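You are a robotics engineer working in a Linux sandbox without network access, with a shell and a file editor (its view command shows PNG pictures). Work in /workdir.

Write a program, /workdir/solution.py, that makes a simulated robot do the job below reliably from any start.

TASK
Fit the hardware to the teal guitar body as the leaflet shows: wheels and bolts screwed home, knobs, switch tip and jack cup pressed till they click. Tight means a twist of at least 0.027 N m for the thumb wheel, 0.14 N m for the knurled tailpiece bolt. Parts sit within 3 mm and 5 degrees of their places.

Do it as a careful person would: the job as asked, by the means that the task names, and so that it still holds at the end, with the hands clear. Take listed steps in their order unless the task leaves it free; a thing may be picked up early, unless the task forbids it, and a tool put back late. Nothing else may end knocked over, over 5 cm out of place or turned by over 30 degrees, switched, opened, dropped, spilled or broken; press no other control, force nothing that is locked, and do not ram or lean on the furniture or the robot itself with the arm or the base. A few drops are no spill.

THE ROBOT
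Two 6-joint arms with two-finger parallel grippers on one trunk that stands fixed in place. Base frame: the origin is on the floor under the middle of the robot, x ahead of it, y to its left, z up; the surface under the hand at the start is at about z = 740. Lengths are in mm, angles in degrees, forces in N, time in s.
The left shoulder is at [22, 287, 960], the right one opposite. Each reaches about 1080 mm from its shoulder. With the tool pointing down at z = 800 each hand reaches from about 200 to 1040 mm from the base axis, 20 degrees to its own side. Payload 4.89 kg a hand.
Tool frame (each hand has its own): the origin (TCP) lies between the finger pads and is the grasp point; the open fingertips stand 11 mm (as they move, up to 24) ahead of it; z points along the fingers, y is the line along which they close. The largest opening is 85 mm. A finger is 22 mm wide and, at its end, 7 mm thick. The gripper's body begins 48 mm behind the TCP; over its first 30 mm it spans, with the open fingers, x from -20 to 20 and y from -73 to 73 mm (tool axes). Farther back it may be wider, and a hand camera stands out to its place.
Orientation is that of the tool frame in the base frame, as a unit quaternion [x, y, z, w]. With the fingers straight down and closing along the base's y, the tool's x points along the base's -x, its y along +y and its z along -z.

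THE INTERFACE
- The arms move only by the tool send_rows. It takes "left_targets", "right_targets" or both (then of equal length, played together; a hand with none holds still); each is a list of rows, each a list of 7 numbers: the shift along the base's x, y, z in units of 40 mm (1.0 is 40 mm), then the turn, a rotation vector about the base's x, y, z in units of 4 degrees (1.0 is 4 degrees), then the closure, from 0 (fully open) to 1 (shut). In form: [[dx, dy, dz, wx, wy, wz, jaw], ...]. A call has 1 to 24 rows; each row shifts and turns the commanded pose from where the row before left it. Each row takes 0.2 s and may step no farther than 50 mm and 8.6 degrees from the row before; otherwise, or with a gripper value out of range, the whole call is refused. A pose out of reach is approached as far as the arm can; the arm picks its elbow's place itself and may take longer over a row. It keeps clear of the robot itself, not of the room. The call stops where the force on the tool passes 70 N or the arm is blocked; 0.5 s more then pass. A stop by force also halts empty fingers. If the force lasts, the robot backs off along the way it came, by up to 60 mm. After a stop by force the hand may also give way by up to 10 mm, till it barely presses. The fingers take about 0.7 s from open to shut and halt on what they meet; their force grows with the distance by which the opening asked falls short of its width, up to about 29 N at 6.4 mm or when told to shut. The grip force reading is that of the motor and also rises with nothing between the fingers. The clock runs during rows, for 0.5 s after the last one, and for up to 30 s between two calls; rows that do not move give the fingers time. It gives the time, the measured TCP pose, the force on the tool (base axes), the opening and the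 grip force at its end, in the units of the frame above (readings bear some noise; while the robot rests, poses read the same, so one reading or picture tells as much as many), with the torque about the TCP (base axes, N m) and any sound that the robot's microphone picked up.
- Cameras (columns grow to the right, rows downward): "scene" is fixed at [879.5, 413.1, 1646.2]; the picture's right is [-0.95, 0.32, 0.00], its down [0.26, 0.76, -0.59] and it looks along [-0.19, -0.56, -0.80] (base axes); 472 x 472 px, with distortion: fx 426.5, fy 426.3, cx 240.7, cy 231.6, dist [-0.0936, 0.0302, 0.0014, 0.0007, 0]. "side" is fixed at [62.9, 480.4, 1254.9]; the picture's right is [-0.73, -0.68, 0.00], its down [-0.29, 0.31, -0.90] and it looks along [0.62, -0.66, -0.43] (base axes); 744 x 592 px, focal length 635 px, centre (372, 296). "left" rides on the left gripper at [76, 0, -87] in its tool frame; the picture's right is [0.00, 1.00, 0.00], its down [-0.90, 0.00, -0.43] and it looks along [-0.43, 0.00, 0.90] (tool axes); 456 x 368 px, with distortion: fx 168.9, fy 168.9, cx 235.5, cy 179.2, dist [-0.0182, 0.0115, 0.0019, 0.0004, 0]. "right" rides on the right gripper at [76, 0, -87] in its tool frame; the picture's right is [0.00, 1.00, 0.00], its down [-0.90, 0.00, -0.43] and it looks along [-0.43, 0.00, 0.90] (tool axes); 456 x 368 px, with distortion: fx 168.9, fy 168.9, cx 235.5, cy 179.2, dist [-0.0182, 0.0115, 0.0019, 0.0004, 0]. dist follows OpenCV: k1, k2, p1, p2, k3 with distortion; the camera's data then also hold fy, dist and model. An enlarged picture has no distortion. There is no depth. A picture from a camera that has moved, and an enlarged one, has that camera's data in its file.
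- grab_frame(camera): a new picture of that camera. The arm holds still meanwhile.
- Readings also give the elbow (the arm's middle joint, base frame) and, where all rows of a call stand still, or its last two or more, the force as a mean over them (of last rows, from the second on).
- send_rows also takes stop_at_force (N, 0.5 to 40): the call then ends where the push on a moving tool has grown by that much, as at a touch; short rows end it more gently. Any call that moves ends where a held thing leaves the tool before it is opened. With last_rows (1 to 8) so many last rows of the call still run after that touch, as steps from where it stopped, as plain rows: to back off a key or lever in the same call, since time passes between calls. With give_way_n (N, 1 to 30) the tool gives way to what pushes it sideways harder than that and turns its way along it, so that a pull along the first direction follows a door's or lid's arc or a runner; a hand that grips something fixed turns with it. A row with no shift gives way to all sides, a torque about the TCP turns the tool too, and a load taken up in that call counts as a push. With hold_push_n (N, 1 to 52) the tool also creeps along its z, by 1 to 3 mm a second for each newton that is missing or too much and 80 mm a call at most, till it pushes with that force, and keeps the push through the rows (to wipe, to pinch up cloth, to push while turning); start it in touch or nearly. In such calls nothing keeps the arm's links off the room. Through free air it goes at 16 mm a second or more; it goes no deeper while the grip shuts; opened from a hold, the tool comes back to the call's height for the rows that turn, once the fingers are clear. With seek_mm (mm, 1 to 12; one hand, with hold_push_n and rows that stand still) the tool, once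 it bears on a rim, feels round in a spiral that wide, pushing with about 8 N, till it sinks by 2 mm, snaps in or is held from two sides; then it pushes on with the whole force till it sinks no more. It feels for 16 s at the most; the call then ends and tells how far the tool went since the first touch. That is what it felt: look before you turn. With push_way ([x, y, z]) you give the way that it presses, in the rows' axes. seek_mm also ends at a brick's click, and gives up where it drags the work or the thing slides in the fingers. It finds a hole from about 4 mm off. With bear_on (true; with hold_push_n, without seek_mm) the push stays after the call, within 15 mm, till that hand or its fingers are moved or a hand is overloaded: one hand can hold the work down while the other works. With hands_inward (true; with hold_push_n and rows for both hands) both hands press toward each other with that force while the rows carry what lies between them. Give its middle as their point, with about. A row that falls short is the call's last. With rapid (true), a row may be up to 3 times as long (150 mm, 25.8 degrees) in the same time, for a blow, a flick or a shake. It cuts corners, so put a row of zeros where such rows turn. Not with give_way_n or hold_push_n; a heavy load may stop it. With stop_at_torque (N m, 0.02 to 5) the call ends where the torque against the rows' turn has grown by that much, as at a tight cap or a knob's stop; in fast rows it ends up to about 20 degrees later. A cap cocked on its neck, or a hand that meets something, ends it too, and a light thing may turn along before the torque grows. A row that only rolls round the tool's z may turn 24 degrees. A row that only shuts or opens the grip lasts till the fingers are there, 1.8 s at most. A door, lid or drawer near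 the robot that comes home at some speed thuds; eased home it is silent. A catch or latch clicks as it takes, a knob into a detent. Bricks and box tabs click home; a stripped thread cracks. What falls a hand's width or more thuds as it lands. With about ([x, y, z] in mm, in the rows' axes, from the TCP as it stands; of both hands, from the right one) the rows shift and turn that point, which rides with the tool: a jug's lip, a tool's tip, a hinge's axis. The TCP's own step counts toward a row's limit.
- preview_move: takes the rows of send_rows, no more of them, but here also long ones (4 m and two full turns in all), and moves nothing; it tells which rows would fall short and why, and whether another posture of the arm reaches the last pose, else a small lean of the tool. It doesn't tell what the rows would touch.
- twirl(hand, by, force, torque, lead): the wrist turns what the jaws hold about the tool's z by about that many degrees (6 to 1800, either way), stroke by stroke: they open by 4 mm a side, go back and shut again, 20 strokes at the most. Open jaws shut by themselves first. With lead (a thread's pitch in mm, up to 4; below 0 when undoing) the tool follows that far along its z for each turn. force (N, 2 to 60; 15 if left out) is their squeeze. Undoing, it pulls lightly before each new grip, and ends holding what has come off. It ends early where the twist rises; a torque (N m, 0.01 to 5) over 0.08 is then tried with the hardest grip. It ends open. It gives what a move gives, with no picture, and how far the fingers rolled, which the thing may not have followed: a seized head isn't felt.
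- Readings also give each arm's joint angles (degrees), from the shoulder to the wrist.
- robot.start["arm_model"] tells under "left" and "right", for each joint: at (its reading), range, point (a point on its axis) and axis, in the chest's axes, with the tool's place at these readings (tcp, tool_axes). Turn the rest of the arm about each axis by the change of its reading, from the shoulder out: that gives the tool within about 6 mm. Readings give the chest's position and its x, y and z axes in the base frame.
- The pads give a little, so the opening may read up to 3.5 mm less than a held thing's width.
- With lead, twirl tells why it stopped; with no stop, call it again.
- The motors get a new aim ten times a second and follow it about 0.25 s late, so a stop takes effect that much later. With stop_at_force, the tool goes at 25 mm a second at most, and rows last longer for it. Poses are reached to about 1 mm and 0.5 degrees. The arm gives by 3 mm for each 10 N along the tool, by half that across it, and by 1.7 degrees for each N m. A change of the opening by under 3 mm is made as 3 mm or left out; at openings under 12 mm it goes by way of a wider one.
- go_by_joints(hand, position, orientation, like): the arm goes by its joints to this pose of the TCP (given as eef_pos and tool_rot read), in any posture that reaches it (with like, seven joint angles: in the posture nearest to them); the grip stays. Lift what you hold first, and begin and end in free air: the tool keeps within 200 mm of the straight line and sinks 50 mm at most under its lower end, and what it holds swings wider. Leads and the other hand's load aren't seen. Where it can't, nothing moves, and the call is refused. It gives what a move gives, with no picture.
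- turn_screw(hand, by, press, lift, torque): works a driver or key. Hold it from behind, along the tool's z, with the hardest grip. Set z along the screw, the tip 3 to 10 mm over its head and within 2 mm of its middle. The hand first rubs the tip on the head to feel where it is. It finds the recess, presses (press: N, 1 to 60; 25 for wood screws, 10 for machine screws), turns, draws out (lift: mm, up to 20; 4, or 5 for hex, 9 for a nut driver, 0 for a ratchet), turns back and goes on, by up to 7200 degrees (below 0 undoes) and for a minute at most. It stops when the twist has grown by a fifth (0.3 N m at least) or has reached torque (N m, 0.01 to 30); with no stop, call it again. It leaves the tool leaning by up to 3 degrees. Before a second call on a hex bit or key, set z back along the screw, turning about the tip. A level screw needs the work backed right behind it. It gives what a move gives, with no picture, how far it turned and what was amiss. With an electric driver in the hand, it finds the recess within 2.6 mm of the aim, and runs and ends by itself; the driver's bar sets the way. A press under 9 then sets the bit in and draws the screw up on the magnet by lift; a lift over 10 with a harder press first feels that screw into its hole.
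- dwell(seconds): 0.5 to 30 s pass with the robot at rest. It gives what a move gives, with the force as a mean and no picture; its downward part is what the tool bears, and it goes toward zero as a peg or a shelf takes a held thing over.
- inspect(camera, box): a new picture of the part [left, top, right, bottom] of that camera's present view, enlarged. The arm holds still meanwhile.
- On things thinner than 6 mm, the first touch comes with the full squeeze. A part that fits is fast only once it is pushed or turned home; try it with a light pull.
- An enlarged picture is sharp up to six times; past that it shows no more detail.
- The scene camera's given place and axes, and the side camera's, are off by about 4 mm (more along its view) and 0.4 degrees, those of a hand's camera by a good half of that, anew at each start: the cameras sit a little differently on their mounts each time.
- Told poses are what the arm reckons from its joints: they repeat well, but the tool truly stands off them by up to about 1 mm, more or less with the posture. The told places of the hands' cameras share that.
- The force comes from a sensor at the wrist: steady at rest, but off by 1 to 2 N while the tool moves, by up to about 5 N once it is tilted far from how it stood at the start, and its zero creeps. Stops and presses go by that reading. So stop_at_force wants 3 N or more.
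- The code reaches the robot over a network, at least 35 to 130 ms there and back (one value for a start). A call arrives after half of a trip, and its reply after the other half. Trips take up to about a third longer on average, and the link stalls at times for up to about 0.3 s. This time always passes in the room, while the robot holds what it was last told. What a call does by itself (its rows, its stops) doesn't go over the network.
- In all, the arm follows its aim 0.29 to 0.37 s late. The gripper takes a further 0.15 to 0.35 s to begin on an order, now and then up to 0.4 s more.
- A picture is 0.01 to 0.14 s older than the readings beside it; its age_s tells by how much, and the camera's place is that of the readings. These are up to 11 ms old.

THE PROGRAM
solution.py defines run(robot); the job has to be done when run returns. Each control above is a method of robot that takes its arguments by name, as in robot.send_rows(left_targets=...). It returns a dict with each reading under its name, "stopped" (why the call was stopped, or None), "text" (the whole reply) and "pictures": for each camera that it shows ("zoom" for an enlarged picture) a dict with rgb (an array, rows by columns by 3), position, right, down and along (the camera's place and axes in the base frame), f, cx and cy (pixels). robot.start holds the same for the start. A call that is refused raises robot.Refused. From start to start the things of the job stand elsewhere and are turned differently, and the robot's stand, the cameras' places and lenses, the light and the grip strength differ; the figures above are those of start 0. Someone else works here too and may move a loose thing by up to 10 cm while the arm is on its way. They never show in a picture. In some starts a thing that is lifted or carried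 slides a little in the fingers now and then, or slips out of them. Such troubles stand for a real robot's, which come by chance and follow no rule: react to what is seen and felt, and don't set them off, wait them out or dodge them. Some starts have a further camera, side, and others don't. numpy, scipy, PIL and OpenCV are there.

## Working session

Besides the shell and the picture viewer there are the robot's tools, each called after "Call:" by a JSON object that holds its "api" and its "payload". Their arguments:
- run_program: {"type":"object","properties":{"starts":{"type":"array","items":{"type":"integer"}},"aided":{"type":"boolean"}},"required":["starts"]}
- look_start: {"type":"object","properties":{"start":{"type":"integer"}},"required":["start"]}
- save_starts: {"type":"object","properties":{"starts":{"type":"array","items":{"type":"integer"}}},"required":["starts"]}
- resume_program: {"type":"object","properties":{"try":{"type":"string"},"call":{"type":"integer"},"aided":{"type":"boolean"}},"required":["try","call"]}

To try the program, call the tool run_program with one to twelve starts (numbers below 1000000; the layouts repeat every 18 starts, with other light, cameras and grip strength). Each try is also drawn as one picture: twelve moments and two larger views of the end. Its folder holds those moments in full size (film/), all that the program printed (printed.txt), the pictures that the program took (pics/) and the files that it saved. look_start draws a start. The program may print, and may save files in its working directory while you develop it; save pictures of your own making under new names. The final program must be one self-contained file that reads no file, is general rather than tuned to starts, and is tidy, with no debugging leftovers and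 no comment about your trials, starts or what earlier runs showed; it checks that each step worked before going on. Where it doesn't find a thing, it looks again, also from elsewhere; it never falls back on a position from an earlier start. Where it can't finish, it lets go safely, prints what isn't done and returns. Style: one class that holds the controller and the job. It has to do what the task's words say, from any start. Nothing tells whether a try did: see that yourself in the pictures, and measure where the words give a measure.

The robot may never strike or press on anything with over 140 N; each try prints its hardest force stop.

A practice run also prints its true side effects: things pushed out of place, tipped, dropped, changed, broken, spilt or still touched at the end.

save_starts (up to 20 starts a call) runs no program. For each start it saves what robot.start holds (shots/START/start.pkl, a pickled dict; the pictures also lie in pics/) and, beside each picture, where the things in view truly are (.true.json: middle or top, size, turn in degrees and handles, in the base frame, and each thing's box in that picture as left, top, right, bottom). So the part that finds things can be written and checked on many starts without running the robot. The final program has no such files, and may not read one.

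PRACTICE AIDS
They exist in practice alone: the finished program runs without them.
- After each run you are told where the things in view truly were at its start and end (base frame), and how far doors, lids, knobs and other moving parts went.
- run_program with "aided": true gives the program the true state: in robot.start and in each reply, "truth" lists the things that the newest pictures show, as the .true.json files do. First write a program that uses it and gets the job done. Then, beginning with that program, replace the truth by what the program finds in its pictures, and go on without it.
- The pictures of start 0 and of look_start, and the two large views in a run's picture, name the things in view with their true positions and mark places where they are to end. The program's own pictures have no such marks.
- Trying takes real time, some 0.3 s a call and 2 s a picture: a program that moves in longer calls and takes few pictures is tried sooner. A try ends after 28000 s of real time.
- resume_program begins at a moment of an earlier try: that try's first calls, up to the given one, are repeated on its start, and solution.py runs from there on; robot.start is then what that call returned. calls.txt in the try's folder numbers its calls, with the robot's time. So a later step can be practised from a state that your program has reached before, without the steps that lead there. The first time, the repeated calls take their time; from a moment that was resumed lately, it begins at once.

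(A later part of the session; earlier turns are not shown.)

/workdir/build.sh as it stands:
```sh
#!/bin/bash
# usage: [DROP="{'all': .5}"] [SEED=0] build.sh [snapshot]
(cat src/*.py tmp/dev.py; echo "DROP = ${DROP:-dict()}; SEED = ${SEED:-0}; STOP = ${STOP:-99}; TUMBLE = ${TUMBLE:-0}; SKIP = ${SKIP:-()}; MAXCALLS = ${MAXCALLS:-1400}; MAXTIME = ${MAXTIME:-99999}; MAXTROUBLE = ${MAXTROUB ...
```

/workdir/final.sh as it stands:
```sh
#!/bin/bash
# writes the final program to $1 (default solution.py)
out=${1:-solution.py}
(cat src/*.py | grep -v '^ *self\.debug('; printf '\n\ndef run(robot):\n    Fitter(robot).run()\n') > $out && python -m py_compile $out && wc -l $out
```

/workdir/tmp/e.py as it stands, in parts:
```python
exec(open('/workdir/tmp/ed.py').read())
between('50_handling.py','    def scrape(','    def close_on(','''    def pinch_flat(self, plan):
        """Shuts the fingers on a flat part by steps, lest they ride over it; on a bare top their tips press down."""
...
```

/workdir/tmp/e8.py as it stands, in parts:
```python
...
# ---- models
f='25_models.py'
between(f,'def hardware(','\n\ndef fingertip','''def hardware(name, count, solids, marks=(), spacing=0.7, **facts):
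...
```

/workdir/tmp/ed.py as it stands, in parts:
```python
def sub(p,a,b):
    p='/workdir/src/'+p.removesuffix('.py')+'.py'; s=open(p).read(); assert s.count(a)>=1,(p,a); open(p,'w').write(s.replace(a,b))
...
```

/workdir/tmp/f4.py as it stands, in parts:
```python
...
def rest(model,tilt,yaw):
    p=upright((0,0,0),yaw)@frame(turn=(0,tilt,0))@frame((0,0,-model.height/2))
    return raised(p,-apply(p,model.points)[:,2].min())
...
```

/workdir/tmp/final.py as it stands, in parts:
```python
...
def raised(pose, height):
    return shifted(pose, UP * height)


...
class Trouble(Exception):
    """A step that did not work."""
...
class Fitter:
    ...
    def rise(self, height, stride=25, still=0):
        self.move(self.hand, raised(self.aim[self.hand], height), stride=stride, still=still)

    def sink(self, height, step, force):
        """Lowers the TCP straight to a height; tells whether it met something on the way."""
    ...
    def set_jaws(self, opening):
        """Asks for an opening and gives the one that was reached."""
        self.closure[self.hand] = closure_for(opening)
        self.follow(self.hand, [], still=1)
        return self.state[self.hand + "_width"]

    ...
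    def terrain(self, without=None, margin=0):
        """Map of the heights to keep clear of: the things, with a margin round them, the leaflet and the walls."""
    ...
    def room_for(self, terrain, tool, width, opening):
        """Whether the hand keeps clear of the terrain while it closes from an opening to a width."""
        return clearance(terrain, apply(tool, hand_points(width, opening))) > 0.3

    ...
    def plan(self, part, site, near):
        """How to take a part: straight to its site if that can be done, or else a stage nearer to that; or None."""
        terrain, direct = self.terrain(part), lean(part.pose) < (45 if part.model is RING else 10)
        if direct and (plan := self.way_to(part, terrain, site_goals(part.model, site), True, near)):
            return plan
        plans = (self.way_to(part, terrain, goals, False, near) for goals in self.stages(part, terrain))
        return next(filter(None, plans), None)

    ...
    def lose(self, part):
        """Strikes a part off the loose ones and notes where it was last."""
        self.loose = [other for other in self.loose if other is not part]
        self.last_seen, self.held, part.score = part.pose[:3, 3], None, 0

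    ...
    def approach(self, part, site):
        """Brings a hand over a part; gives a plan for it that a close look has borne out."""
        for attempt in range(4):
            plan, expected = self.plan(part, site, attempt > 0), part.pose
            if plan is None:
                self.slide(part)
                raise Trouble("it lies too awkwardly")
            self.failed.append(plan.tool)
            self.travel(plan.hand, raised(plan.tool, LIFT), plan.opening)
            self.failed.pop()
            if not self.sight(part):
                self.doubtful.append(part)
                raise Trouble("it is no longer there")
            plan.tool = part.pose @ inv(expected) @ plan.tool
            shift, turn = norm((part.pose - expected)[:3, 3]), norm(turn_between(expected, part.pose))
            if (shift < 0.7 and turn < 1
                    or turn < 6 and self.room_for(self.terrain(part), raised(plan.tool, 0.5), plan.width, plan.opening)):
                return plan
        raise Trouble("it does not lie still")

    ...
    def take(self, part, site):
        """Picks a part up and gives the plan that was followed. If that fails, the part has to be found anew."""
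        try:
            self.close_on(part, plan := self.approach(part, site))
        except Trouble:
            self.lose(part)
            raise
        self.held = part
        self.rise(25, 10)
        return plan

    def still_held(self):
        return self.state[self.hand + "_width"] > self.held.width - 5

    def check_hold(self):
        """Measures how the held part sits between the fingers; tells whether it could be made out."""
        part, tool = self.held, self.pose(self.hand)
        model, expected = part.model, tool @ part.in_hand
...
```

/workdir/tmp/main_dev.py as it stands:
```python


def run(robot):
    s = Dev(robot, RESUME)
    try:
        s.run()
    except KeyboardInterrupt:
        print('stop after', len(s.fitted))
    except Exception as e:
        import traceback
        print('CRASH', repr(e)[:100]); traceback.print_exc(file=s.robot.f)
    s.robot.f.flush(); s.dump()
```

```bash
cd /workdir; cat src/40_motion.py; ./final.sh tmp/final.py && python tmp/lint.py 120
```

```text
# ---------------------------------------------------------------- the robot

HANDS, OTHER = ("right", "left"), {"right": "left", "left": "right"}
LIFT, ATTEMPTS = 45, 12
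HUBS = [(0, -90), (-60, 0), (-100, 150)]
ARM_SKIN = 75 * unit(grid(range(-2, 3), range(-2, 3), range(-2, 1)))


class Trouble(Exception):
    """A step that did not work."""


def leg(start, end, stride=48):
    """Poses of an eased move, a row apart; the wrist never turns through its back."""
    first, last = tool_angles(start), tool_angles(end)
    yawed, tilted, leant = abs(last - first)
    rows = max(norm(end[:3, 3] - start[:3, 3]) / stride, np.hypot(yawed + leant, tilted) / 8.2)
    steps = np.linspace(0, 1, int(1.35 * rows) + 2)[1:]
    poses = []
    for share in 0.4 * steps + 0.3 * (1 - np.cos(np.pi * steps)):
        yaw, tilt, side = first + share * (last - first)
        poses.append(upright(start[:3, 3] + share * (end - start)[:3, 3], yaw) @ frame(turn=(0, tilt, 0))
                     @ frame(turn=(side, 0, 0)) @ frame(turn=(0, 180, 0)))
    return poses


def legs(way, stride=48):
    """Poses, a row apart, along a way that is given by its corners."""
    return [pose for start, end in zip(way, way[1:]) if not np.allclose(start, end, atol=0.01)
            for pose in leg(start, end, stride)]


def rolls(start, turn):
    """Poses, a row apart, of a roll about the tool's z."""
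    return [start @ frame(turn=(0, 0, part)) for part in np.linspace(0, turn, int(abs(turn) / 22) + 2)[1:]]


def closure_for(opening):
    return float(np.clip(1 - opening / 85, 0, 1))


class Fitter:
    """The controller and the job."""

    def __init__(self, robot):
        self.robot, self.state = robot, robot.start
        self.aim = {hand: self.pose(hand) for hand in HANDS}
        self.closure = dict.fromkeys(HANDS, 0.0)
        self.mount = {hand: inv(self.pose(hand)) @ camera_pose(robot.start["pictures"][hand]) for hand in HANDS}
        self.mount_error = dict.fromkeys(HANDS, frame())
        self.calibrated = set()
        self.body = self.mat = self.tray = self.leaflet = None
        self.table_end, self.bounds = MAP_CORNER[1], height_map([], [])
        self.loose, self.fitted, self.doubtful, self.failed = [], [], [], []
        self.hand, self.held, self.last_seen = None, None, None
        self.ready = self.clicked = False
        self.solved = {}

    # ---- moving

    def pose(self, hand):
        pose = frame(self.state[hand + "_eef_pos"])
        pose[:3, :3] = Rotation.from_quat(self.state[hand + "_tool_rot"]).as_matrix()
        return pose

    def note(self, reply):
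        """Keeps a reply's readings and listens for a click; tells why the call was stopped, if it was."""
        self.state = reply
        self.clicked |= "snap" in reply["text"] or "click" in reply["text"]
        return reply["stopped"]

    def follow(self, hand, poses, still=0, **options):
        """Takes the tool through poses that lie a row apart; tells why it was stopped, if it was."""
        poses = [self.aim[hand]] + poses + (poses or [self.aim[hand]])[-1:] * still
        rows = [[*map(float, np.r_[(b - a)[:3, 3] / 40, turn_between(a, b) / 4]), self.closure[hand]]
                for a, b in zip(poses, poses[1:])]
        for k in range(0, len(rows), 24):
            if self.note(self.robot.send_rows(**{hand + "_targets": rows[k:k + 24]}, **options)):
                self.aim[hand] = self.pose(hand)
                return self.state["stopped"]
            self.aim[hand] = poses[:k + 25][-1]
        return None

    def move(self, hand, *targets, stride=48, still=0):
        """A move in free air. The aim is kept in step with the readings, whose scatter is averaged out."""
        if stopped := self.follow(hand, legs([self.aim[hand], *targets], stride), still):
            raise Trouble(f"the arm was stopped ({stopped})")
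        aim, pose = self.aim[hand], self.pose(hand)
        if still:
            shift, turn = (error * (1 if norm(error) > scatter else 0.35)
                           for error, scatter in (((pose - aim)[:3, 3], 1.4), (turn_between(aim, pose), 0.8)))
            self.debug("   off", (pose - aim)[:3, 3], turn_between(aim, pose))
            self.aim[hand] = frame(aim[:3, 3] + shift, turn) @ shifted(aim, -aim[:3, 3])
            if norm(shift) > 8:
                raise Trouble("the arm does not get there")

    def rise(self, height, stride=25, still=0):
        self.move(self.hand, raised(self.aim[self.hand], height), stride=stride, still=still)

    def sink(self, height, step, force):
        """Lowers the TCP straight to a height; tells whether it met something on the way."""
        hand, start = self.hand, self.aim[self.hand]
        drop = start[2, 3] - height
        depths = np.linspace(0, drop, int(abs(drop) / step) + 2)[1:]
        met = self.follow(hand, [raised(start, -depth) for depth in depths], stop_at_force=force)
        if met and "as was asked" in met:
            self.aim[hand] = raised(start, self.pose(hand)[2, 3] - start[2, 3])
        return bool(met)

    def set_jaws(self, opening):
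        """Asks for an opening and gives the one that was reached."""
        self.closure[self.hand] = closure_for(opening)
        self.follow(self.hand, [], still=1)
        return self.state[self.hand + "_width"]

    # ---- keeping clear

    def faces(self):
        """Corners of the level faces above the table, the uppermost first."""
        things = (self.body, BODY_FACES), (self.tray, TRAY_FACES), (self.mat, [(MAT_OUTLINE, 0)])
        return [apply(pose, [(x, y, z) for x, y in corners])
                for pose, faces in things if pose is not None for corners, z in faces]

    def standing(self, without=None):
        """Poses and models of all that is known to stand on the table, the tray and the body."""
        things = [(part.pose, part.model) for part in self.loose if part is not without]
        things += [] if self.tray is None else [(self.tray, PEGS)]
        return things + [(self.body @ frame(at), model) for at, model in STUDS + self.fitted if self.body is not None]

    def relief(self, without=None):
        """Map of the heights of the things, in cells of 1 mm."""
        return height_map(self.faces(), self.standing(without))

    def terrain(self, without=None, margin=0):
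        """Map of the heights to keep clear of: the things, with a margin round them, the leaflet and the walls."""
        terrain = grown(self.relief(without), margin)
        if self.leaflet is None:
            return terrain
        heights = np.maximum(terrain, height_map([], [(self.leaflet, LEAFLET)]))
        column, row = cells((self.leaflet[0, 3] + 210, self.table_end - 15))
        heights[:row] = heights[:, column:] = 2000
        return heights

    def reaches(self, hand, pose):
        """Whether the arm gets there, well inside its limits, with its links clear of the room and the other hand."""
        key, chest = (hand, pose.round(2).tobytes()), np.array(self.state["chest position"])
        if key not in self.solved:
            self.solved[key] = arm_solve(self.robot.start["arm_model"][hand], shifted(pose, -chest))
        if self.solved[key] is None:
            return False
        angles, points = self.solved[key]
        elbow, wrist, knuckle, flange = points[3:] + chest
        links = np.vstack([np.linspace(elbow, wrist, 8), knuckle, flange - 100 * pose[:3, 2]])
        to_other = np.vstack([links, flange, pose[:3, 3]]) - self.home(OTHER[hand])[:3, 3]
        return (angles[3] > 18 and abs(angles[6]) < 168 and 25 < abs(angles[5]) < 155
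                and min(elbow[1], wrist[1], knuckle[1], flange[1]) > self.table_end + 68
                and norm(to_other[:, :2], axis=1).min() > 170
                and clearance(self.bounds, (links[:, None] + ARM_SKIN).reshape(-1, 3)) > 0)

    def route(self, hand, target, opening=None):
        """Corners of a clear way for the hand and what it holds, or None. Both ends are met from above."""
        start, width = self.aim[hand], self.state[hand + "_width"]
        terrain = self.terrain(self.held, 10)
        points = hand_points(min(width, opening or width), max(width, opening or width))
        if self.held:
            points = np.vstack([points, apply(self.held.in_hand, self.held.model.points[::3])])

        def high(pose, height):
            return raised(pose, max(height - apply(pose, points)[:, 2].min(), 0))

        def over(pose, place):
            return shifted(pose, (*(place - pose[:3, 3])[:2], 0))

        ways = [[high(start, z), high(target, z)] for z in (TABLE + 55, TABLE + 85, TABLE + 130)]
        for at in HUBS if self.body is not None else ():
            hub = apply(self.body, (*at, 0))
            ways += [[first, over(first, hub), over(last, hub), last] for first, last in ways[1:3]]
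        for way in ways:
            swept = np.vstack([apply(pose, points) for pose in legs(way, 12) or way])
            if clearance(terrain, swept) > 10 and all(self.reaches(hand, pose) for pose in legs(way)[1:]):
                return way + [target]
        return None

    def travel(self, hand, target, opening=None):
        """Brings a hand to a pose in free air, after the other one has made room; sets the jaws on the way."""
        if hand != self.hand:
            self.park(OTHER[hand])
            self.hand = hand
        way = self.route(hand, target, opening)
        if way is None:
            raise Trouble("there is no clear way")
        if opening is not None and abs(opening - self.state[hand + "_width"]) > 1.5:
            if not np.allclose(way[0], self.aim[hand]):
                self.move(hand, way[0])
            self.closure[hand] = closure_for(opening)
        self.move(hand, *way, stride=32 if self.held else 48, still=1)

    def home(self, hand):
        """Where a hand waits, out of the way of the work."""
        y = 420 if hand == "left" else -350 if self.leaflet is None else max(-480, self.table_end + 220)
        return tool_pose((480 if hand == "left" else 400, y, 1000))

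    def park(self, hand):
        if norm((self.home(hand) - self.aim[hand])[:3, 3]) > 20:
            self.move(hand, *self.route(hand, self.home(hand)) or [raised(self.aim[hand], 100)])

    # ---- looking

    def look(self, hand, points, margin, terrain=None):
        """Enlarged picture of some points and a margin (mm) round them."""
        lens, tool = self.robot.start["pictures"][hand], self.pose(hand)
        local = apply(inv(tool @ self.mount[hand] @ self.mount_error[hand]), np.atleast_2d(points))
        centre, size = (lens["cx"], lens["cy"]), np.array(lens["rgb"].shape[1::-1])
        low, high = ((local[:, :2] + side * margin) / local[:, 2:] * lens["f"] + centre for side in (-1, 1))
        extent = size * np.clip(((high.max(axis=0) - low.min(axis=0)) / size).max(), 1 / 6, 1) / 2
        middle = np.clip((high.max(axis=0) + low.min(axis=0)) / 2, extent, size - extent)
        window = [*map(float, np.r_[middle - extent, middle + extent])]
        picture = self.robot.inspect(camera=hand, box=window)["pictures"]["zoom"]
        camera = camera_pose(picture)
        camera[:3, 3] = tool[:3, 3] - camera[:3, :3] @ inv(self.mount[hand])[:3, 3]
        screens = [placed(planes, tool) for planes in finger_hulls(self.state[hand + "_width"])]
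        return make_view(picture, camera @ self.mount_error[hand], screens, terrain)

    def viewpoint(self, point, distance, yaw, tilt=0, slant=15):
        """Tool pose whose camera sees a point from a distance, slant degrees off the tool's z."""
        pose = tool_pose(point, yaw, tilt)
        ray = np.array([-np.sin(np.radians(slant)), 0, np.cos(np.radians(slant))])
        return pose @ frame(-ray * distance - self.mount["right"][:3, 3])

    def calibrate(self, hand):
        """Finds how the hand's camera really sits by seeing the tailpiece holes from several sides."""
        sightings = []
        for yaws, distance in (((0, 20, -20), 320), ((0, 20, -20), 160), ((80, 60, 40), 160), ((-80, -60, -40), 160)):
            poses = [self.viewpoint(self.body[:3, 3], distance, yaw, tilt, 25)
                     for tilt in (0, -15, -25) for yaw in yaws]
            pose = next((pose for pose in poses if self.reaches(hand, pose) and self.route(hand, pose)), None)
            if pose is not None:
                self.travel(hand, pose, 85)
                view = self.look(hand, apply(self.body, HOLE_PAIR.points), 14)
                levels = [raised(self.body, z) for z in range(-9, 10, 2)]
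                found, score = locate([view], HOLE_PAIR, levels, 14, (5, 5, 6, 0, 0, 2))
                self.debug('holes', (found - self.body)[:3, 3], score, view=view, fits=[(HOLE_PAIR, found)])
                if score > 0.5:
                    sightings.append((view, *traced(view, HOLE_PAIR, found)))
        if len(sightings) < 3:
            raise Trouble("the tailpiece holes are not to be seen")

        def misfit(x):
            errors = [x[:6] / (2, 2, 4, 0.2, 0.2, 0.2)]
            for view, points, pixels, normals in sightings:
                moved = SimpleNamespace(**{**vars(view), "pose": view.pose @ frame(x[:3], x[3:6])})
                body = self.body @ upright((*x[6:8], 0), x[8])
                errors.append(((project(moved, apply(body, points)) - pixels) * normals).sum(axis=1))
            return np.concatenate(errors)

        x = least_squares(misfit, np.zeros(9), loss="soft_l1").x
        self.debug("calibrate", hand, len(sightings), x, np.std(misfit(x)))
        self.mount_error[hand] = self.mount_error[hand] @ frame(x[:3], x[3:6])
        self.body = self.body @ upright((*x[6:8], 0), x[8])
        self.calibrated.add(hand)
1970 tmp/final.py
unused function __init__
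attrs never read set()
Counter({110: 90, 120: 8})
295 121 # be seen. steepest: the largest tilt of the tool that sets it down. pitch and twist: its thread, and when that is tight.
332 121     rests=(72, 180, 0), topples=(20, 100), width=28, floors=[13], hold=17.5, entry=0, release=-10, seat=-15, clicks=True)
1599 121                     or turn < 6 and self.room_for(self.terrain(part), raised(plan.tool, 0.5), plan.width, plan.opening)):
```

```bash
cd /workdir; cp -r src tmp/src_045; sed -n 280,336p tmp/final.py; cat tmp/ed.py; cat tmp/rs.sh; cat tmp/lg.sh
```

```text
def assembly(things, marks=(), spacing=1.5):
    """One model of several upright things, each given as (place, model)."""
    return shape([(np.add(core, at[:2]), [(radius, height + at[2], crease) for radius, height, crease in profile])
                  for at, model in things for core, profile in model.solids], marks, spacing)


# ---------------------------------------------------------------- the job

TABLE = 740.0

# rests: the tilts at which a loose part can lie, the likeliest first. topples: tilts from which it falls to a
# more upright rest. The fingers close on its width between one of the floors and the height hold. Over its site,
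# its foot is first guided at the height entry, is let go at the height release, after a push if it has one, and
# ends at the height seat. clear: how well a picture must bear out its edges. slack: how far off its site it may
# be seen. steepest: the largest tilt of the tool that sets it down. pitch and twist: its thread, and when that is tight.
PICKUP = hardware(
    "pickup", 2, [(box(38.5, 13.5), [(0.5, 0, 0), (3, 1, 0), (4, 3.5, 0), (4, 24.5, 0), (3, 27, 0), (0.5, 28, 0)])],
    [(dot(x), 2.6, 28.2) for x in np.arange(-25, 26, 10)], 1.5,
    long=True, rests=(0, 90, 180), width=35, floors=[4, 15], hold=25, entry=0, release=-11.5, seat=-17, clear=0.7)
WHEEL = hardware(
    "thumb wheel", 2, [(dot(), [(9.9, 0, 1), (9.9, 4.5, 0), (9.5, 5, 1)])], [(dot(), 2.3, 5)],
    rests=(0, 90), topples=(20, 40), width=20, floors=[0.8], hold=4.5, entry=21, release=7, seat=3.4,
    pitch=0.7, twist=0.027)
BRIDGE = hardware(
    "bridge", 1, [(bar(37.5), [(6.5, 0, 1), (6.5, 9.3, 1)]), (box(30, 2), [(0.3, 9.3, 0), (0.3, 13, 1)])],
    [(dot(x), 2.5, 9.3) for x in (-37, 37)], 1.0,
    long=True, rests=(0, 90, 140), width=13, floors=[1.5], hold=9, entry=21, release=8.5, seat=8.4)
TAILPIECE = hardware(
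    "tailpiece", 1, [(bar(42), [(9, 0, 1), (9, 13, 1)])], [(dot(x), 4.5, 13) for x in (-41, 41)], 1.0,
    long=True, rests=(0, 90), width=18, floors=[2], hold=12, entry=0, release=0, seat=0, slack=2.5)
BOLT = hardware(
    "tailpiece bolt", 2,
    [(dot(), [(3.95, 0, 1), (3.95, 22.8, 0)]), (dot(), [(9.95, 22.8, 1), (9.95, 30, 0), (9.2, 31, 1)])],
    rests=(75, 180), topples=(100, 115), width=20, floors=[23.8], hold=30, entry=13, release=-1, seat=-9.7,
    pitch=1.25, twist=0.14)
ORANGE_KNOB, BLACK_KNOB = (hardware(
    colour + " knob", 2,
    [(dot(), [(12.5, 0, 1), (12.5, 1.5, 0)]), (dot(), [(11.8, 1.5, 0), (11.4, 14.5, 0), (10.5, 16, 1)])],
    [(dot(), 3.1, 0)],
    rests=(0, 94, 180), topples=(20, 35, 110), width=23.5, floors=[4], hold=14, entry=14, release=8.5, seat=3.5,
    clicks=True)
    for colour in ("orange", "black"))
RING = hardware(
    "switch ring", 1, [(dot(), [(17.5, 0, 1), (17.5, 2, 1)])], [(dot(), 6.3, 2)],
    rests=(0, 90), topples=(20, 40), width=35, floors=[-8, -4, -2, 1.2], hold=2, entry=7, release=4.6, seat=0)
TIP = hardware(
    "switch tip", 1, [(dot(), [(4.85, 0, 1), (6, 10.5, 0), (6, 15.8, 1), (3.9, 18, 0)])], [(dot(), 1.9, 0)], 0.5,
    rests=(84, 0), width=12, floors=[7], hold=14, entry=22, release=16.5, seat=10.5, clicks=True, push=20)
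CUP = hardware(
    "jack cup", 1, [(dot(), [(9.15, 0, 1), (9.15, 15, 0)]), (dot(), [(14, 15, 1), (14, 17.4, 0), (13.45, 18, 1)])],
    [(dot(), 3.2, 22)],
    rests=(72, 180, 0), topples=(20, 100), width=28, floors=[13], hold=17.5, entry=0, release=-10, seat=-15, clicks=True)
HARDWARE = [PICKUP, WHEEL, BRIDGE, TAILPIECE, BOLT, ORANGE_KNOB, BLACK_KNOB, RING, TIP, CUP]

# The body's frame lies on its top face, midway between the tailpiece holes; the neck is toward -y.
BODY_HEIGHT, BODY_MIDDLE = 45, (0, -98, 0)
def sub(p,a,b):
    p='/workdir/src/'+p.removesuffix('.py')+'.py'; s=open(p).read(); assert s.count(a)>=1,(p,a); open(p,'w').write(s.replace(a,b))
def between(p,a,b,new):
    p='/workdir/src/'+p.removesuffix('.py')+'.py'; s=open(p).read(); i=s.index(a); j=s.index(b,i) if b else len(s); open(p,'w').write(s[:i]+new+s[j:])
#!/bin/bash
./build.sh /workdir/runs/$1/snap_$2.pkl
#!/bin/bash
# lg.sh run [from-pattern] [to-pattern]
grep -v -e '^  #' -e '^    ' -e ' enter' -e '^ tray' -e 'holes' runs/$1*/log.txt | sed -n "/${2:-.}/,/${3:-XXXX}/p" | sed 's/np.float64//g; s/  */ /g' | cut -c1-${W:-150}
```

```bash
cd /workdir; python - <<'EOF'
exec(open('tmp/ed.py').read())
sub('25_models', '''# rests: the tilts at which a loose part can lie, the likeliest first. topples: tilts from which it falls to a
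# more upright rest. The fingers close on its width between one of the floors and the height hold. Over its site,
# its foot is first guided at the height entry, is let go at the height release, after a push if it has one, and
# ends at the height seat. clear: how well a picture must bear out its edges. slack: how far off its site it may
# be seen. steepest: the largest tilt of the tool that sets it down. pitch and twist: its thread, and when that is tight.
''', '''# rests: the tilts at which a loose part can lie, the likeliest first. topples: tilts from which it falls to a
# more upright rest. The fingers close on its width between one of the floors and the height hold. Over its site,
# its foot is first guided at the height entry, is let go at the height release, after a push if it has one, and
# ends at the height seat. clear: how well a picture must bear out its edges. slack: how far off its site it may
# be seen. steepest: the largest tilt of the tool that sets it down. pitch: its thread. twist: when that is tight.
''')
sub('25_models', '''    rests=(72, 180, 0), topples=(20, 100), width=28, floors=[13], hold=17.5, entry=0, release=-10, seat=-15, clicks=True)''',
'''    rests=(72, 180, 0), topples=(20, 100), width=28, floors=[13], hold=17.5, entry=0, release=-10, seat=-15,
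    clicks=True)''')
sub('50_handling', '''            if (shift < 0.7 and turn < 1
                    or turn < 6 and self.room_for(self.terrain(part), raised(plan.tool, 0.5), plan.width, plan.opening)):
                return plan
''', '''            clear = self.room_for(self.terrain(part), raised(plan.tool, 0.5), plan.width, plan.opening)
            if shift < 0.7 and turn < 1 or turn < 6 and clear:
                return plan
''')
sub('50_handling', '''        self.held = part
        self.rise(25, 10)
        return plan
''', '''        self.held = part
        self.rise(25, 10)
        if plan.shallow and not self.check_hold():
            self.failed.append(plan.tool)
            self.sink(plan.tool[2, 3] + 3, 3, 3)
            self.set_jaws(plan.opening)
            self.lose(part)
            raise Trouble("it did not come along")
        return plan
''')
EOF
./final.sh tmp/final.py && python tmp/lint.py 120; ls runs | tail -12; W=170 tmp/lg.sh $(ls runs | grep '^045' | grep 300 | head -1) 'switch ring' 'switch tip' | head -80
```

```text
1977 tmp/final.py
unused function __init__
attrs never read set()
Counter({110: 91, 120: 5})
044_start307
044_start308
044_start310
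044_start311
044_start315
045_start300
045_start302
045_start307
045_start308
045_start310
045_start311
045_start315
 === step switch ring 0 call 95
 plan right [0. 0. 0.] [581.14 45. 782.56] 49.0 True 0.0
[25] sight switch ring [0.36 0.49 0.32] 0.0 0.89
 DROPPED switch ring [ 631.2 -142.9 847. ]
 TROUBLE dropped on purpose
 === step switch ring 1 call 105
[26] body [0.01 0.24 0.14] -0.12 0.66 0.82
[27] on site switch ring [ 1.79 -0.08 2.89] -0.0 0.09
[28] survey [ 631.2 -142.9 740. ]
[30] examine switch ring [608.68 -55.87 785.85] 0.0 0.87 0.91 1.33
 plan right [ 0. -30. 0.] [606.55 -55.87 810.95] 49.0 True 0.0
[31] sight switch ring [-0.31 0. 0.53] 0.0 0.92
[32] hold switch ring [10.11 6.85 0.02] [-1.17 0.05 -0. ] 0.08
[33] hold switch ring [15.88 1.1 -0.09] [-0.33 0.1 0. ] 0.07
 TROUBLE it sits badly in the fingers
 === step switch ring 2 call 136
[34] body [0.14 0.15 0.18] -0.11 0.67 0.82
[35] on site switch ring [ 1.29 -0.47 3.12] 0.0 0.1
 plan right [-75. -30. 0.] [ 589.22 -306.12 811.1 ] 49.0 True 0.0
[36] sight switch ring [ 9.81 7.58 -0.03] 0.0 0.0
 TROUBLE it is no longer there
 === step switch ring 3 call 143
[37] body [0.1 0.2 0.24] -0.11 0.66 0.81
[38] on site switch ring [ 1.26 -0.67 3.05] 0.0 0.1
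[39] survey [ 589.78 -308.18 740. ]
[41] examine switch ring [ 633.61 -422. 791.32] 77.18 0.02 0.74 0.86
[43] examine switch ring [ 634.55 -433.43 797.93] 76.55 0.01 0.78 0.84
[44] survey [ 480.12 -272.62 740. ]
[46] examine switch ring [ 295.44 -236.21 742.68] 165.15 0.0 0.0 0.94
[47] survey [ 760.12 -273.16 740. ]
[49] examine switch ring [ 581.97 -438.69 788.45] 79.71 0.26 0.6 0.91
[50] survey [ 489.61 -542.64 740. ]
[52] examine switch ring [ 300.82 -414.12 758.93] 113.5 0.0 0.0 0.96
[54] examine switch ring [ 634.63 -442.43 800.65] 78.35 0.01 0.76 0.93
[55] survey [ 649.51 -592.95 740. ]
[57] examine switch ring [ 580.36 -423.82 786.69] 80.26 0.0 0.68 1.51
[59] examine switch ring [ 579.21 -453.21 792.96] 80.13 0.17 0.59 1.48
[60] survey [ 799.61 -543.23 740. ]
[62] examine switch ring [ 731.71 -368.65 802.65] 84.81 0.0 0.41 1.09
[63] survey [460.65 7.41 740. ]
[65] examine switch ring [608.96 -56.38 786.62] 0.0 0.89 0.92 1.47
 plan right [ 0. -30. 0.] [606.82 -56.38 811.72] 49.0 True 0.0
[66] sight switch ring [-0.36 0.31 -0.29] 0.0 0.93
[67] hold switch ring [8.49 6.68 0.01] [-0.5 -0.04 -0. ] 0.07
[68] hold switch ring [16.03 -1.1 -0.05] [-0.63 0.07 -0. ] 0.08
 TROUBLE it sits badly in the fingers
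 === step switch ring 4 call 241
[69] body [-0.16 -0.12 0.25] -0.08 0.67 0.81
[70] on site switch ring [ 1.27 -0.44 3.01] 0.0 0.1
 plan right [-75. -30. 0.] [ 589.5 -305.77 811.1 ] 49.0 True 0.0
[71] sight switch ring [-7.3 8.01 -0.03] 0.0 0.0
 TROUBLE it is no longer there
 === step switch ring 5 call 248
[72] body [-0.2 -0.09 0.13] -0.14 0.66 0.8
[73] on site switch ring [ 1.65 -0.32 3.04] 0.0 0.09
[74] survey [ 590.05 -307.83 740. ]
[75] survey [ 479.7 -272.76 740. ]
[77] examine switch ring [ 300.35 -241.16 759.86] 119.95 0.0 0.0 0.96
[78] survey [ 759.69 -273.46 740. ]
[80] examine switch ring [ 579.34 -448.97 786.49] 90.0 0.08 0.0 0.97
[82] examine switch ring [ 582.47 -426.68 786.5 ] 79.34 0.03 0.43 0.96
[84] examine switch ring [ 582.83 -439.39 784.55] 98.23 0.0 0.65 0.96
[85] survey [ 489.02 -542.78 740. ]
[87] examine switch ring [ 635.16 -450.73 785. ] 100.52 0.01 0.74 1.03
[89] examine switch ring [ 302.85 -415.05 756.35] 113.99 0.01 0.0 0.96
[90] survey [ 648.9 -593.18 740. ]
[91] survey [ 799.02 -543.56 740. ]
[93] examine switch ring [ 612.24 -469.32 757.59] 90.43 0.06 0.0 1.18
[95] examine switch ring [ 777.05 -348.29 761.82] 101.85 0.0 0.7 1.06
[96] survey [460.39 7.29 740. ]
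[98] examine switch ring [609.59 -57.05 786.44] 0.0 0.87 0.9 1.51
 plan right [ 0. -30. 0.] [607.45 -57.05 811.54] 49.0 True 0.0
[99] sight switch ring [-0.19 0.14 -0.01] 0.0 0.93
[100] hold switch ring [9.72 6.92 0.06] [-1.22 0.04 -0. ] 0.08
[101] hold switch ring [14.41 1.46 0.17] [ 0.08 -0.07 0. ] 0.04
 TROUBLE it sits badly in the fingers
 === step switch ring 6 call 342
[102] body [ 0.05 -0.24 0.29] -0.11 0.67 0.82
[103] on site switch ring [ 1.44 -0.02 3.04] 0.0 0.09
 plan right [-60. -30. 0.] [ 588.54 -306.18 811.1 ] 49.0 True 0.0
```

```bash
cd /workdir; DROP="{'pickup': 0, 'tailpiece': 0, 'all': 1}" TUMBLE=.2 SEED=3 SKIP="(2,3,4,5,6,7,8,9,10,11)" MAXCALLS=600 MAXTROUBLE=9 ./build.sh
```

```text
(no output)
```

Call:
{"api": "run_program", "payload": {"starts": [300,307], "aided": true}}

```text
start 300: the program ran to its end; ended at 1221 s after 591 calls; force stops 0; side effects: none; picture: runs/046_start300/film.png
truly, at the start (base frame, mm): cream pickup middle [662.0, -573.0, 754.0], turned -176.0 degrees; cream pickup middle [824.0, -581.0, 754.0], turned 63.0 degrees; six-saddle bridge middle [480.0, -549.0, 746.0], turned -88.0 degrees; tailpiece middle [558.0, -622.0, 746.0], turned 43.0 degrees; cream switch ring middle [582.0, 45.0, 765.0], turned -90.0 degrees; thumb wheel middle [630.0, 70.0, 766.0], turned -90.0 degrees; knurled tailpiece bolt middle [745.0, 70.0, 758.0], turned -90.0 degrees; orange ribbed knob middle [415.0, -78.0, 748.0], turned -98.0 degrees; black ribbed knob middle [413.0, -178.0, 748.0], turned 140.0 degrees; thumb wheel middle [675.0, 62.0, 758.0], turned -79.0 degrees; knurled tailpiece bolt middle [745.0, 20.0, 758.0], turned -90.0 degrees; orange ribbed knob middle [638.0, 133.0, 748.0], turned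 75.0 degrees; black ribbed knob middle [517.0, 16.0, 748.0], turned -142.0 degrees; cream switch tip middle [714.0, 51.0, 761.0], turned -101.0 degrees; jack cup middle [685.0, 20.0, 759.0], turned -90.0 degrees; black lead middle [619.0, 216.0, 743.0]
truly, at the end (base frame, mm): cream pickup middle [610.0, -262.0, 783.0], turned -90.0 degrees; cream pickup middle [610.0, -357.0, 783.0], turned 90.0 degrees; six-saddle bridge middle [480.0, -549.0, 746.0], turned -88.0 degrees; tailpiece middle [558.0, -622.0, 746.0], turned 43.0 degrees; cream switch ring middle [693.0, -420.0, 786.0], turned -84.0 degrees; thumb wheel middle [630.0, 70.0, 766.0], turned -90.0 degrees; knurled tailpiece bolt middle [745.0, 70.0, 758.0], turned -90.0 degrees; orange ribbed knob middle [415.0, -78.0, 748.0], turned -98.0 degrees; black ribbed knob middle [413.0, -178.0, 748.0], turned 140.0 degrees; thumb wheel middle [675.0, 62.0, 758.0], turned -79.0 degrees; knurled tailpiece bolt middle [745.0, 20.0, 758.0], turned -90.0 degrees; orange ribbed knob middle [638.0, 133.0, 748.0], turned 75.0 degrees; black ribbed knob middle [517.0, 16.0, 748.0], turned -142.0 degrees; cream switch tip middle [693.0, -420.0, 805.0], turned -170.0 degrees; jack cup middle [467.0, -400.0, 755.0], turned 76.0 degrees; green plug middle [740.0, 309.0, 746.0], turned 48.0 degrees
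T switch ring the arm was stopped (stopped in 
T switch ring it did not come along
T jack cup it is nowhere to be seen
T jack cup it is nowhere to be seen
T jack cup it is nowhere to be seen
stop after 14

start 307: the program ran to its end; ended at 511 s after 274 calls; force stops 0; side effects: none; picture: runs/046_start307/film.png
truly, at the start (base frame, mm): cream pickup middle [873.0, -621.0, 754.0], turned 106.0 degrees; cream pickup middle [734.0, -644.0, 754.0], turned 8.0 degrees; six-saddle bridge middle [652.0, -620.0, 746.0], turned 119.0 degrees; tailpiece middle [554.0, -608.0, 746.0], turned -44.0 degrees; cream switch ring middle [682.0, -5.0, 765.0], turned -90.0 degrees; thumb wheel middle [730.0, 20.0, 766.0], turned -90.0 degrees; knurled tailpiece bolt middle [845.0, 20.0, 758.0], turned -90.0 degrees; orange ribbed knob middle [609.0, -46.0, 748.0], turned -67.0 degrees; black ribbed knob middle [925.0, 44.0, 748.0], turned -29.0 degrees; thumb wheel middle [730.0, -30.0, 766.0], turned -90.0 degrees; knurled tailpiece bolt middle [845.0, -30.0, 758.0], turned -90.0 degrees; orange ribbed knob middle [592.0, 79.0, 748.0], turned -108.0 degrees; black ribbed knob middle [534.0, -53.0, 748.0], turned 16.0 degrees; cream switch tip middle [784.0, -9.0, 761.0], turned -136.0 degrees; jack cup middle [785.0, -30.0, 759.0], turned -90.0 degrees; black lead middle [619.0, 166.0, 743.0]
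truly, at the end (base frame, mm): cream pickup middle [710.0, -408.0, 783.0], turned 90.0 degrees; cream pickup middle [710.0, -312.0, 783.0], turned 90.0 degrees; six-saddle bridge middle [652.0, -620.0, 746.0], turned 119.0 degrees; tailpiece middle [554.0, -608.0, 746.0], turned -44.0 degrees; cream switch ring middle [794.0, -470.0, 786.0], turned -175.0 degrees; thumb wheel middle [730.0, 20.0, 766.0], turned -90.0 degrees; knurled tailpiece bolt middle [845.0, 20.0, 758.0], turned -90.0 degrees; orange ribbed knob middle [609.0, -46.0, 748.0], turned -67.0 degrees; black ribbed knob middle [925.0, 44.0, 748.0], turned -29.0 degrees; thumb wheel middle [730.0, -30.0, 766.0], turned -90.0 degrees; knurled tailpiece bolt middle [845.0, -30.0, 758.0], turned -90.0 degrees; orange ribbed knob middle [592.0, 79.0, 748.0], turned -108.0 degrees; black ribbed knob middle [534.0, -53.0, 748.0], turned 16.0 degrees; cream switch tip middle [793.0, -470.0, 805.0], turned -27.0 degrees; jack cup middle [665.0, -142.0, 781.0], turned -15.0 degrees; black plug middle [600.0, 259.0, 746.0], turned 129.0 degrees
```

```bash
cd /workdir; W=190 tmp/lg.sh 046_start300 'switch ring' 'step switch tip' | head -60; W=150 tmp/lg.sh 046_start300 'jack cup 0' | head -70
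```

```text
 === step switch ring 0 call 95
 plan right [0. 0. 0.] [581.84 45.21 782.5 ] 49.0 True 0.0
[25] sight switch ring [0.09 0.25 0.34] 0.0 0.89
 DROPPED switch ring [ 631.3 -143.1 847.2]
 TROUBLE dropped on purpose
 === step switch ring 1 call 105
[26] body [-0.02 0.4 0.43] -0.15 0.67 0.81
[27] on site switch ring [ 1.47 -0.22 3.07] 0.0 0.1
[28] survey [ 631.3 -143.1 740. ]
[30] examine switch ring [608.42 -55.82 786.32] 0.0 0.85 0.9 1.33
 plan right [ 0. -30. 0.] [606.29 -55.82 811.42] 49.0 True 0.0
[31] sight switch ring [-0.33 -0.18 0.08] 0.0 0.92
 TROUBLE the arm was stopped (stopped in row 2 (right hand): the held thing left the tool; the commanded pose is now the measured one)
 === step switch ring 2 call 128
 DROPPED switch ring [ 626.4 -204.7 1020.8]
 TROUBLE dropped on purpose
 === step switch ring 3 call 130
[32] body [ 0.24 -0.19 -0.07] -0.17 0.67 0.82
[33] on site switch ring [1.24 0.27 3.85] -0.0 0.09
[34] survey [ 626.4 -204.7 740. ]
[36] examine switch ring [609.05 -56.58 786.27] 0.0 0.86 0.89 1.24
 plan right [ 0. -30. 0.] [606.91 -56.58 811.37] 49.0 True 0.0
[37] sight switch ring [-0.05 -0.08 0.29] 0.0 0.92
[38] hold switch ring [ 3.26 -0.56 0.04] [ 1.07 -0.93 0.01] 0.08
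 TROUBLE it did not come along
 === step switch ring 4 call 155
[39] body [-0.32 0.1 0.21] -0.16 0.67 0.83
[40] on site switch ring [ 2.04 -0.07 3.03] 0.0 0.1
[41] survey [608.99 -56.66 740. ]
[43] examine switch ring [609.92 -57.23 786.16] 0.0 0.89 0.92 1.84
 plan right [ 0. 30. 0.] [612.05 -57.23 811.26] 49.0 True 0.0
[44] sight switch ring [-0.17 -0.42 0.43] 0.0 0.98
[45] hold switch ring [ 0.22 0.17 -0.03] [ 0.59 -0.11 0. ] 0.9
[46] hold switch ring [ 0.03 -0.03 -0.08] [-0.13 -0.21 -0. ] 0.91
[47] site [ 0.83 -0.36 0.03] 0.0 0.65
 foot switch ring 2.9
[48] on site switch ring [ 0.91 -0.41 0.59] 0.0 0.92
 === step switch tip 0 call 187
 === step jack cup 0 call 267
 plan right [0. 0. 0.] [684.68 20.01 784.03] 42.0 True 0.0
[71] sight jack cup [0.32 0.45 0.41] 0.0 0.84
 DROPPED tumbling jack cup [ 561.81 -319.66 840.28]
 TROUBLE dropped on purpose
 === step jack cup 1 call 276
[72] body [-0.16 -0.24 0.48] -0.15 0.65 0.84
[73] on site jack cup [ -1.05 -4.76 -13.13] 0.0 0.1
[74] survey [ 561.81 -319.66 740. ]
[76] examine jack cup [ 387.06 -265.07 750.68] 77.99 0.0 0.52 0.79
[77] survey [ 479.83 -273.06 740. ]
[78] survey [ 759.83 -273.81 740. ]
[79] survey [ 489.11 -543.08 740. ]
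[81] examine jack cup [ 575.43 -364.08 808.55] 72.0 0.17 0.0 1.18
[83] examine jack cup [ 467.58 -399.85 754.17] 68.47 0.34 0.45 0.93
[85] examine jack cup [ 639.75 -357.29 805.8 ] 164.08 0.05 0.0 0.84
[86] survey [ 648.98 -593.51 740. ]
[88] examine jack cup [ 467.71 -402.65 754.83] 72.0 0.2 0.36 1.39
[89] survey [ 799.11 -543.91 740. ]
[91] examine jack cup [ 710.7 -349.31 799.15] 45.92 0.0 0.0 1.0
[93] examine jack cup [ 664.65 -394.25 798.56] 77.84 0.0 0.0 0.96
[95] examine jack cup [ 629.13 -419.96 781.03] 72.0 0.01 0.0 0.77
[97] examine jack cup [ 593.29 -405.33 781.38] 72.0 0.08 0.0 0.76
[98] survey [460.58 6.99 740. ]
[100] examine jack cup [267.77 48.08 752.34] 70.16 0.0 0.0 0.78
[101] survey [640.69 46.51 740. ]
[102] survey [810.58 6.06 740. ]
[103] survey [511.31 276.86 740. ]
[105] examine jack cup [455.39 391.02 760.1 ] 99.87 0.05 0.42 0.86
[107] examine jack cup [590.44 401.83 757.85] 98.98 0.28 0.36 0.75
[108] survey [811.3 276.06 740. ]
 TROUBLE it is nowhere to be seen
 === step jack cup 2 call 386
[109] body [0.07 0.5 0.77] -0.18 0.66 0.84
[110] on site jack cup [ -5.52 -3.26 -15.06] 0.0 0.09
[111] survey [ 561.81 -319.66 740. ]
[112] survey [ 479.85 -272.5 740. ]
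[114] examine jack cup [ 335.24 -426.23 755.9 ] 68.55 0.04 0.0 0.97
[115] survey [ 759.85 -273.39 740. ]
[116] survey [ 488.99 -542.53 740. ]
[118] examine jack cup [ 641.59 -359.45 807.1 ] 75.97 0.1 0.0 1.24
[120] examine jack cup [ 467.71 -399.88 754. ] 68.45 0.34 0.46 0.98
[122] examine jack cup [ 581.65 -363.95 810.76] 70.13 0.02 0.0 0.89
[123] survey [ 648.83 -593.04 740. ]
[125] examine jack cup [ 467.56 -401.74 755.27] 72.0 0.13 0.35 1.37
[126] survey [ 798.99 -543.51 740. ]
[128] examine jack cup [ 590.88 -408.07 780.01] 180.0 0.08 0.0 1.02
[130] examine jack cup [ 664.49 -393.01 800.55] 77.48 0.0 0.0 0.98
[132] examine jack cup [ 627.96 -427.43 781.1 ] 72.0 0.0 0.0 0.77
[133] survey [460.74 7.57 740. ]
[135] examine jack cup [264.78 43.75 749.34] 71.81 0.0 0.0 0.8
[136] survey [640.87 46.99 740. ]
[137] survey [810.74 6.45 740. ]
[138] survey [511.6 277.41 740. ]
[140] examine jack cup [453.01 438.76 754.57] 100.83 0.0 0.35 0.89
[142] examine jack cup [453.59 375.65 752.88] 100.77 0.15 0.0 0.89
[143] survey [811.6 276.45 740. ]
[145] examine jack cup [828.4 340.3 752.3] 97.17 0.03 0.0 0.76
 TROUBLE it is nowhere to be seen
 === step jack cup 3 call 496
[146] body [ 0.05 -0.02 0.53] -0.17 0.65 0.84
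[147] on site jack cup [ 0.1 -5.02 -15.56] -0.0 0.09
[148] survey [ 561.81 -319.66 740. ]
[150] examine jack cup [ 399.28 -270.31 752.55] 94.92 0.0 0.0 0.8
[151] survey [ 479.92 -272.54 740. ]
[153] examine jack cup [ 282.47 -201.2 754.82] 45.34 0.0 0.0 0.94
[154] survey [ 759.92 -273.39 740. ]
[155] survey [ 489.1 -542.57 740. ]
[157] examine jack cup [ 634.01 -365.53 807.05] 72.89 0.09 0.0 1.27
[159] examine jack cup [ 467.53 -400.07 754.09] 70.75 0.35 0.49 0.99
```

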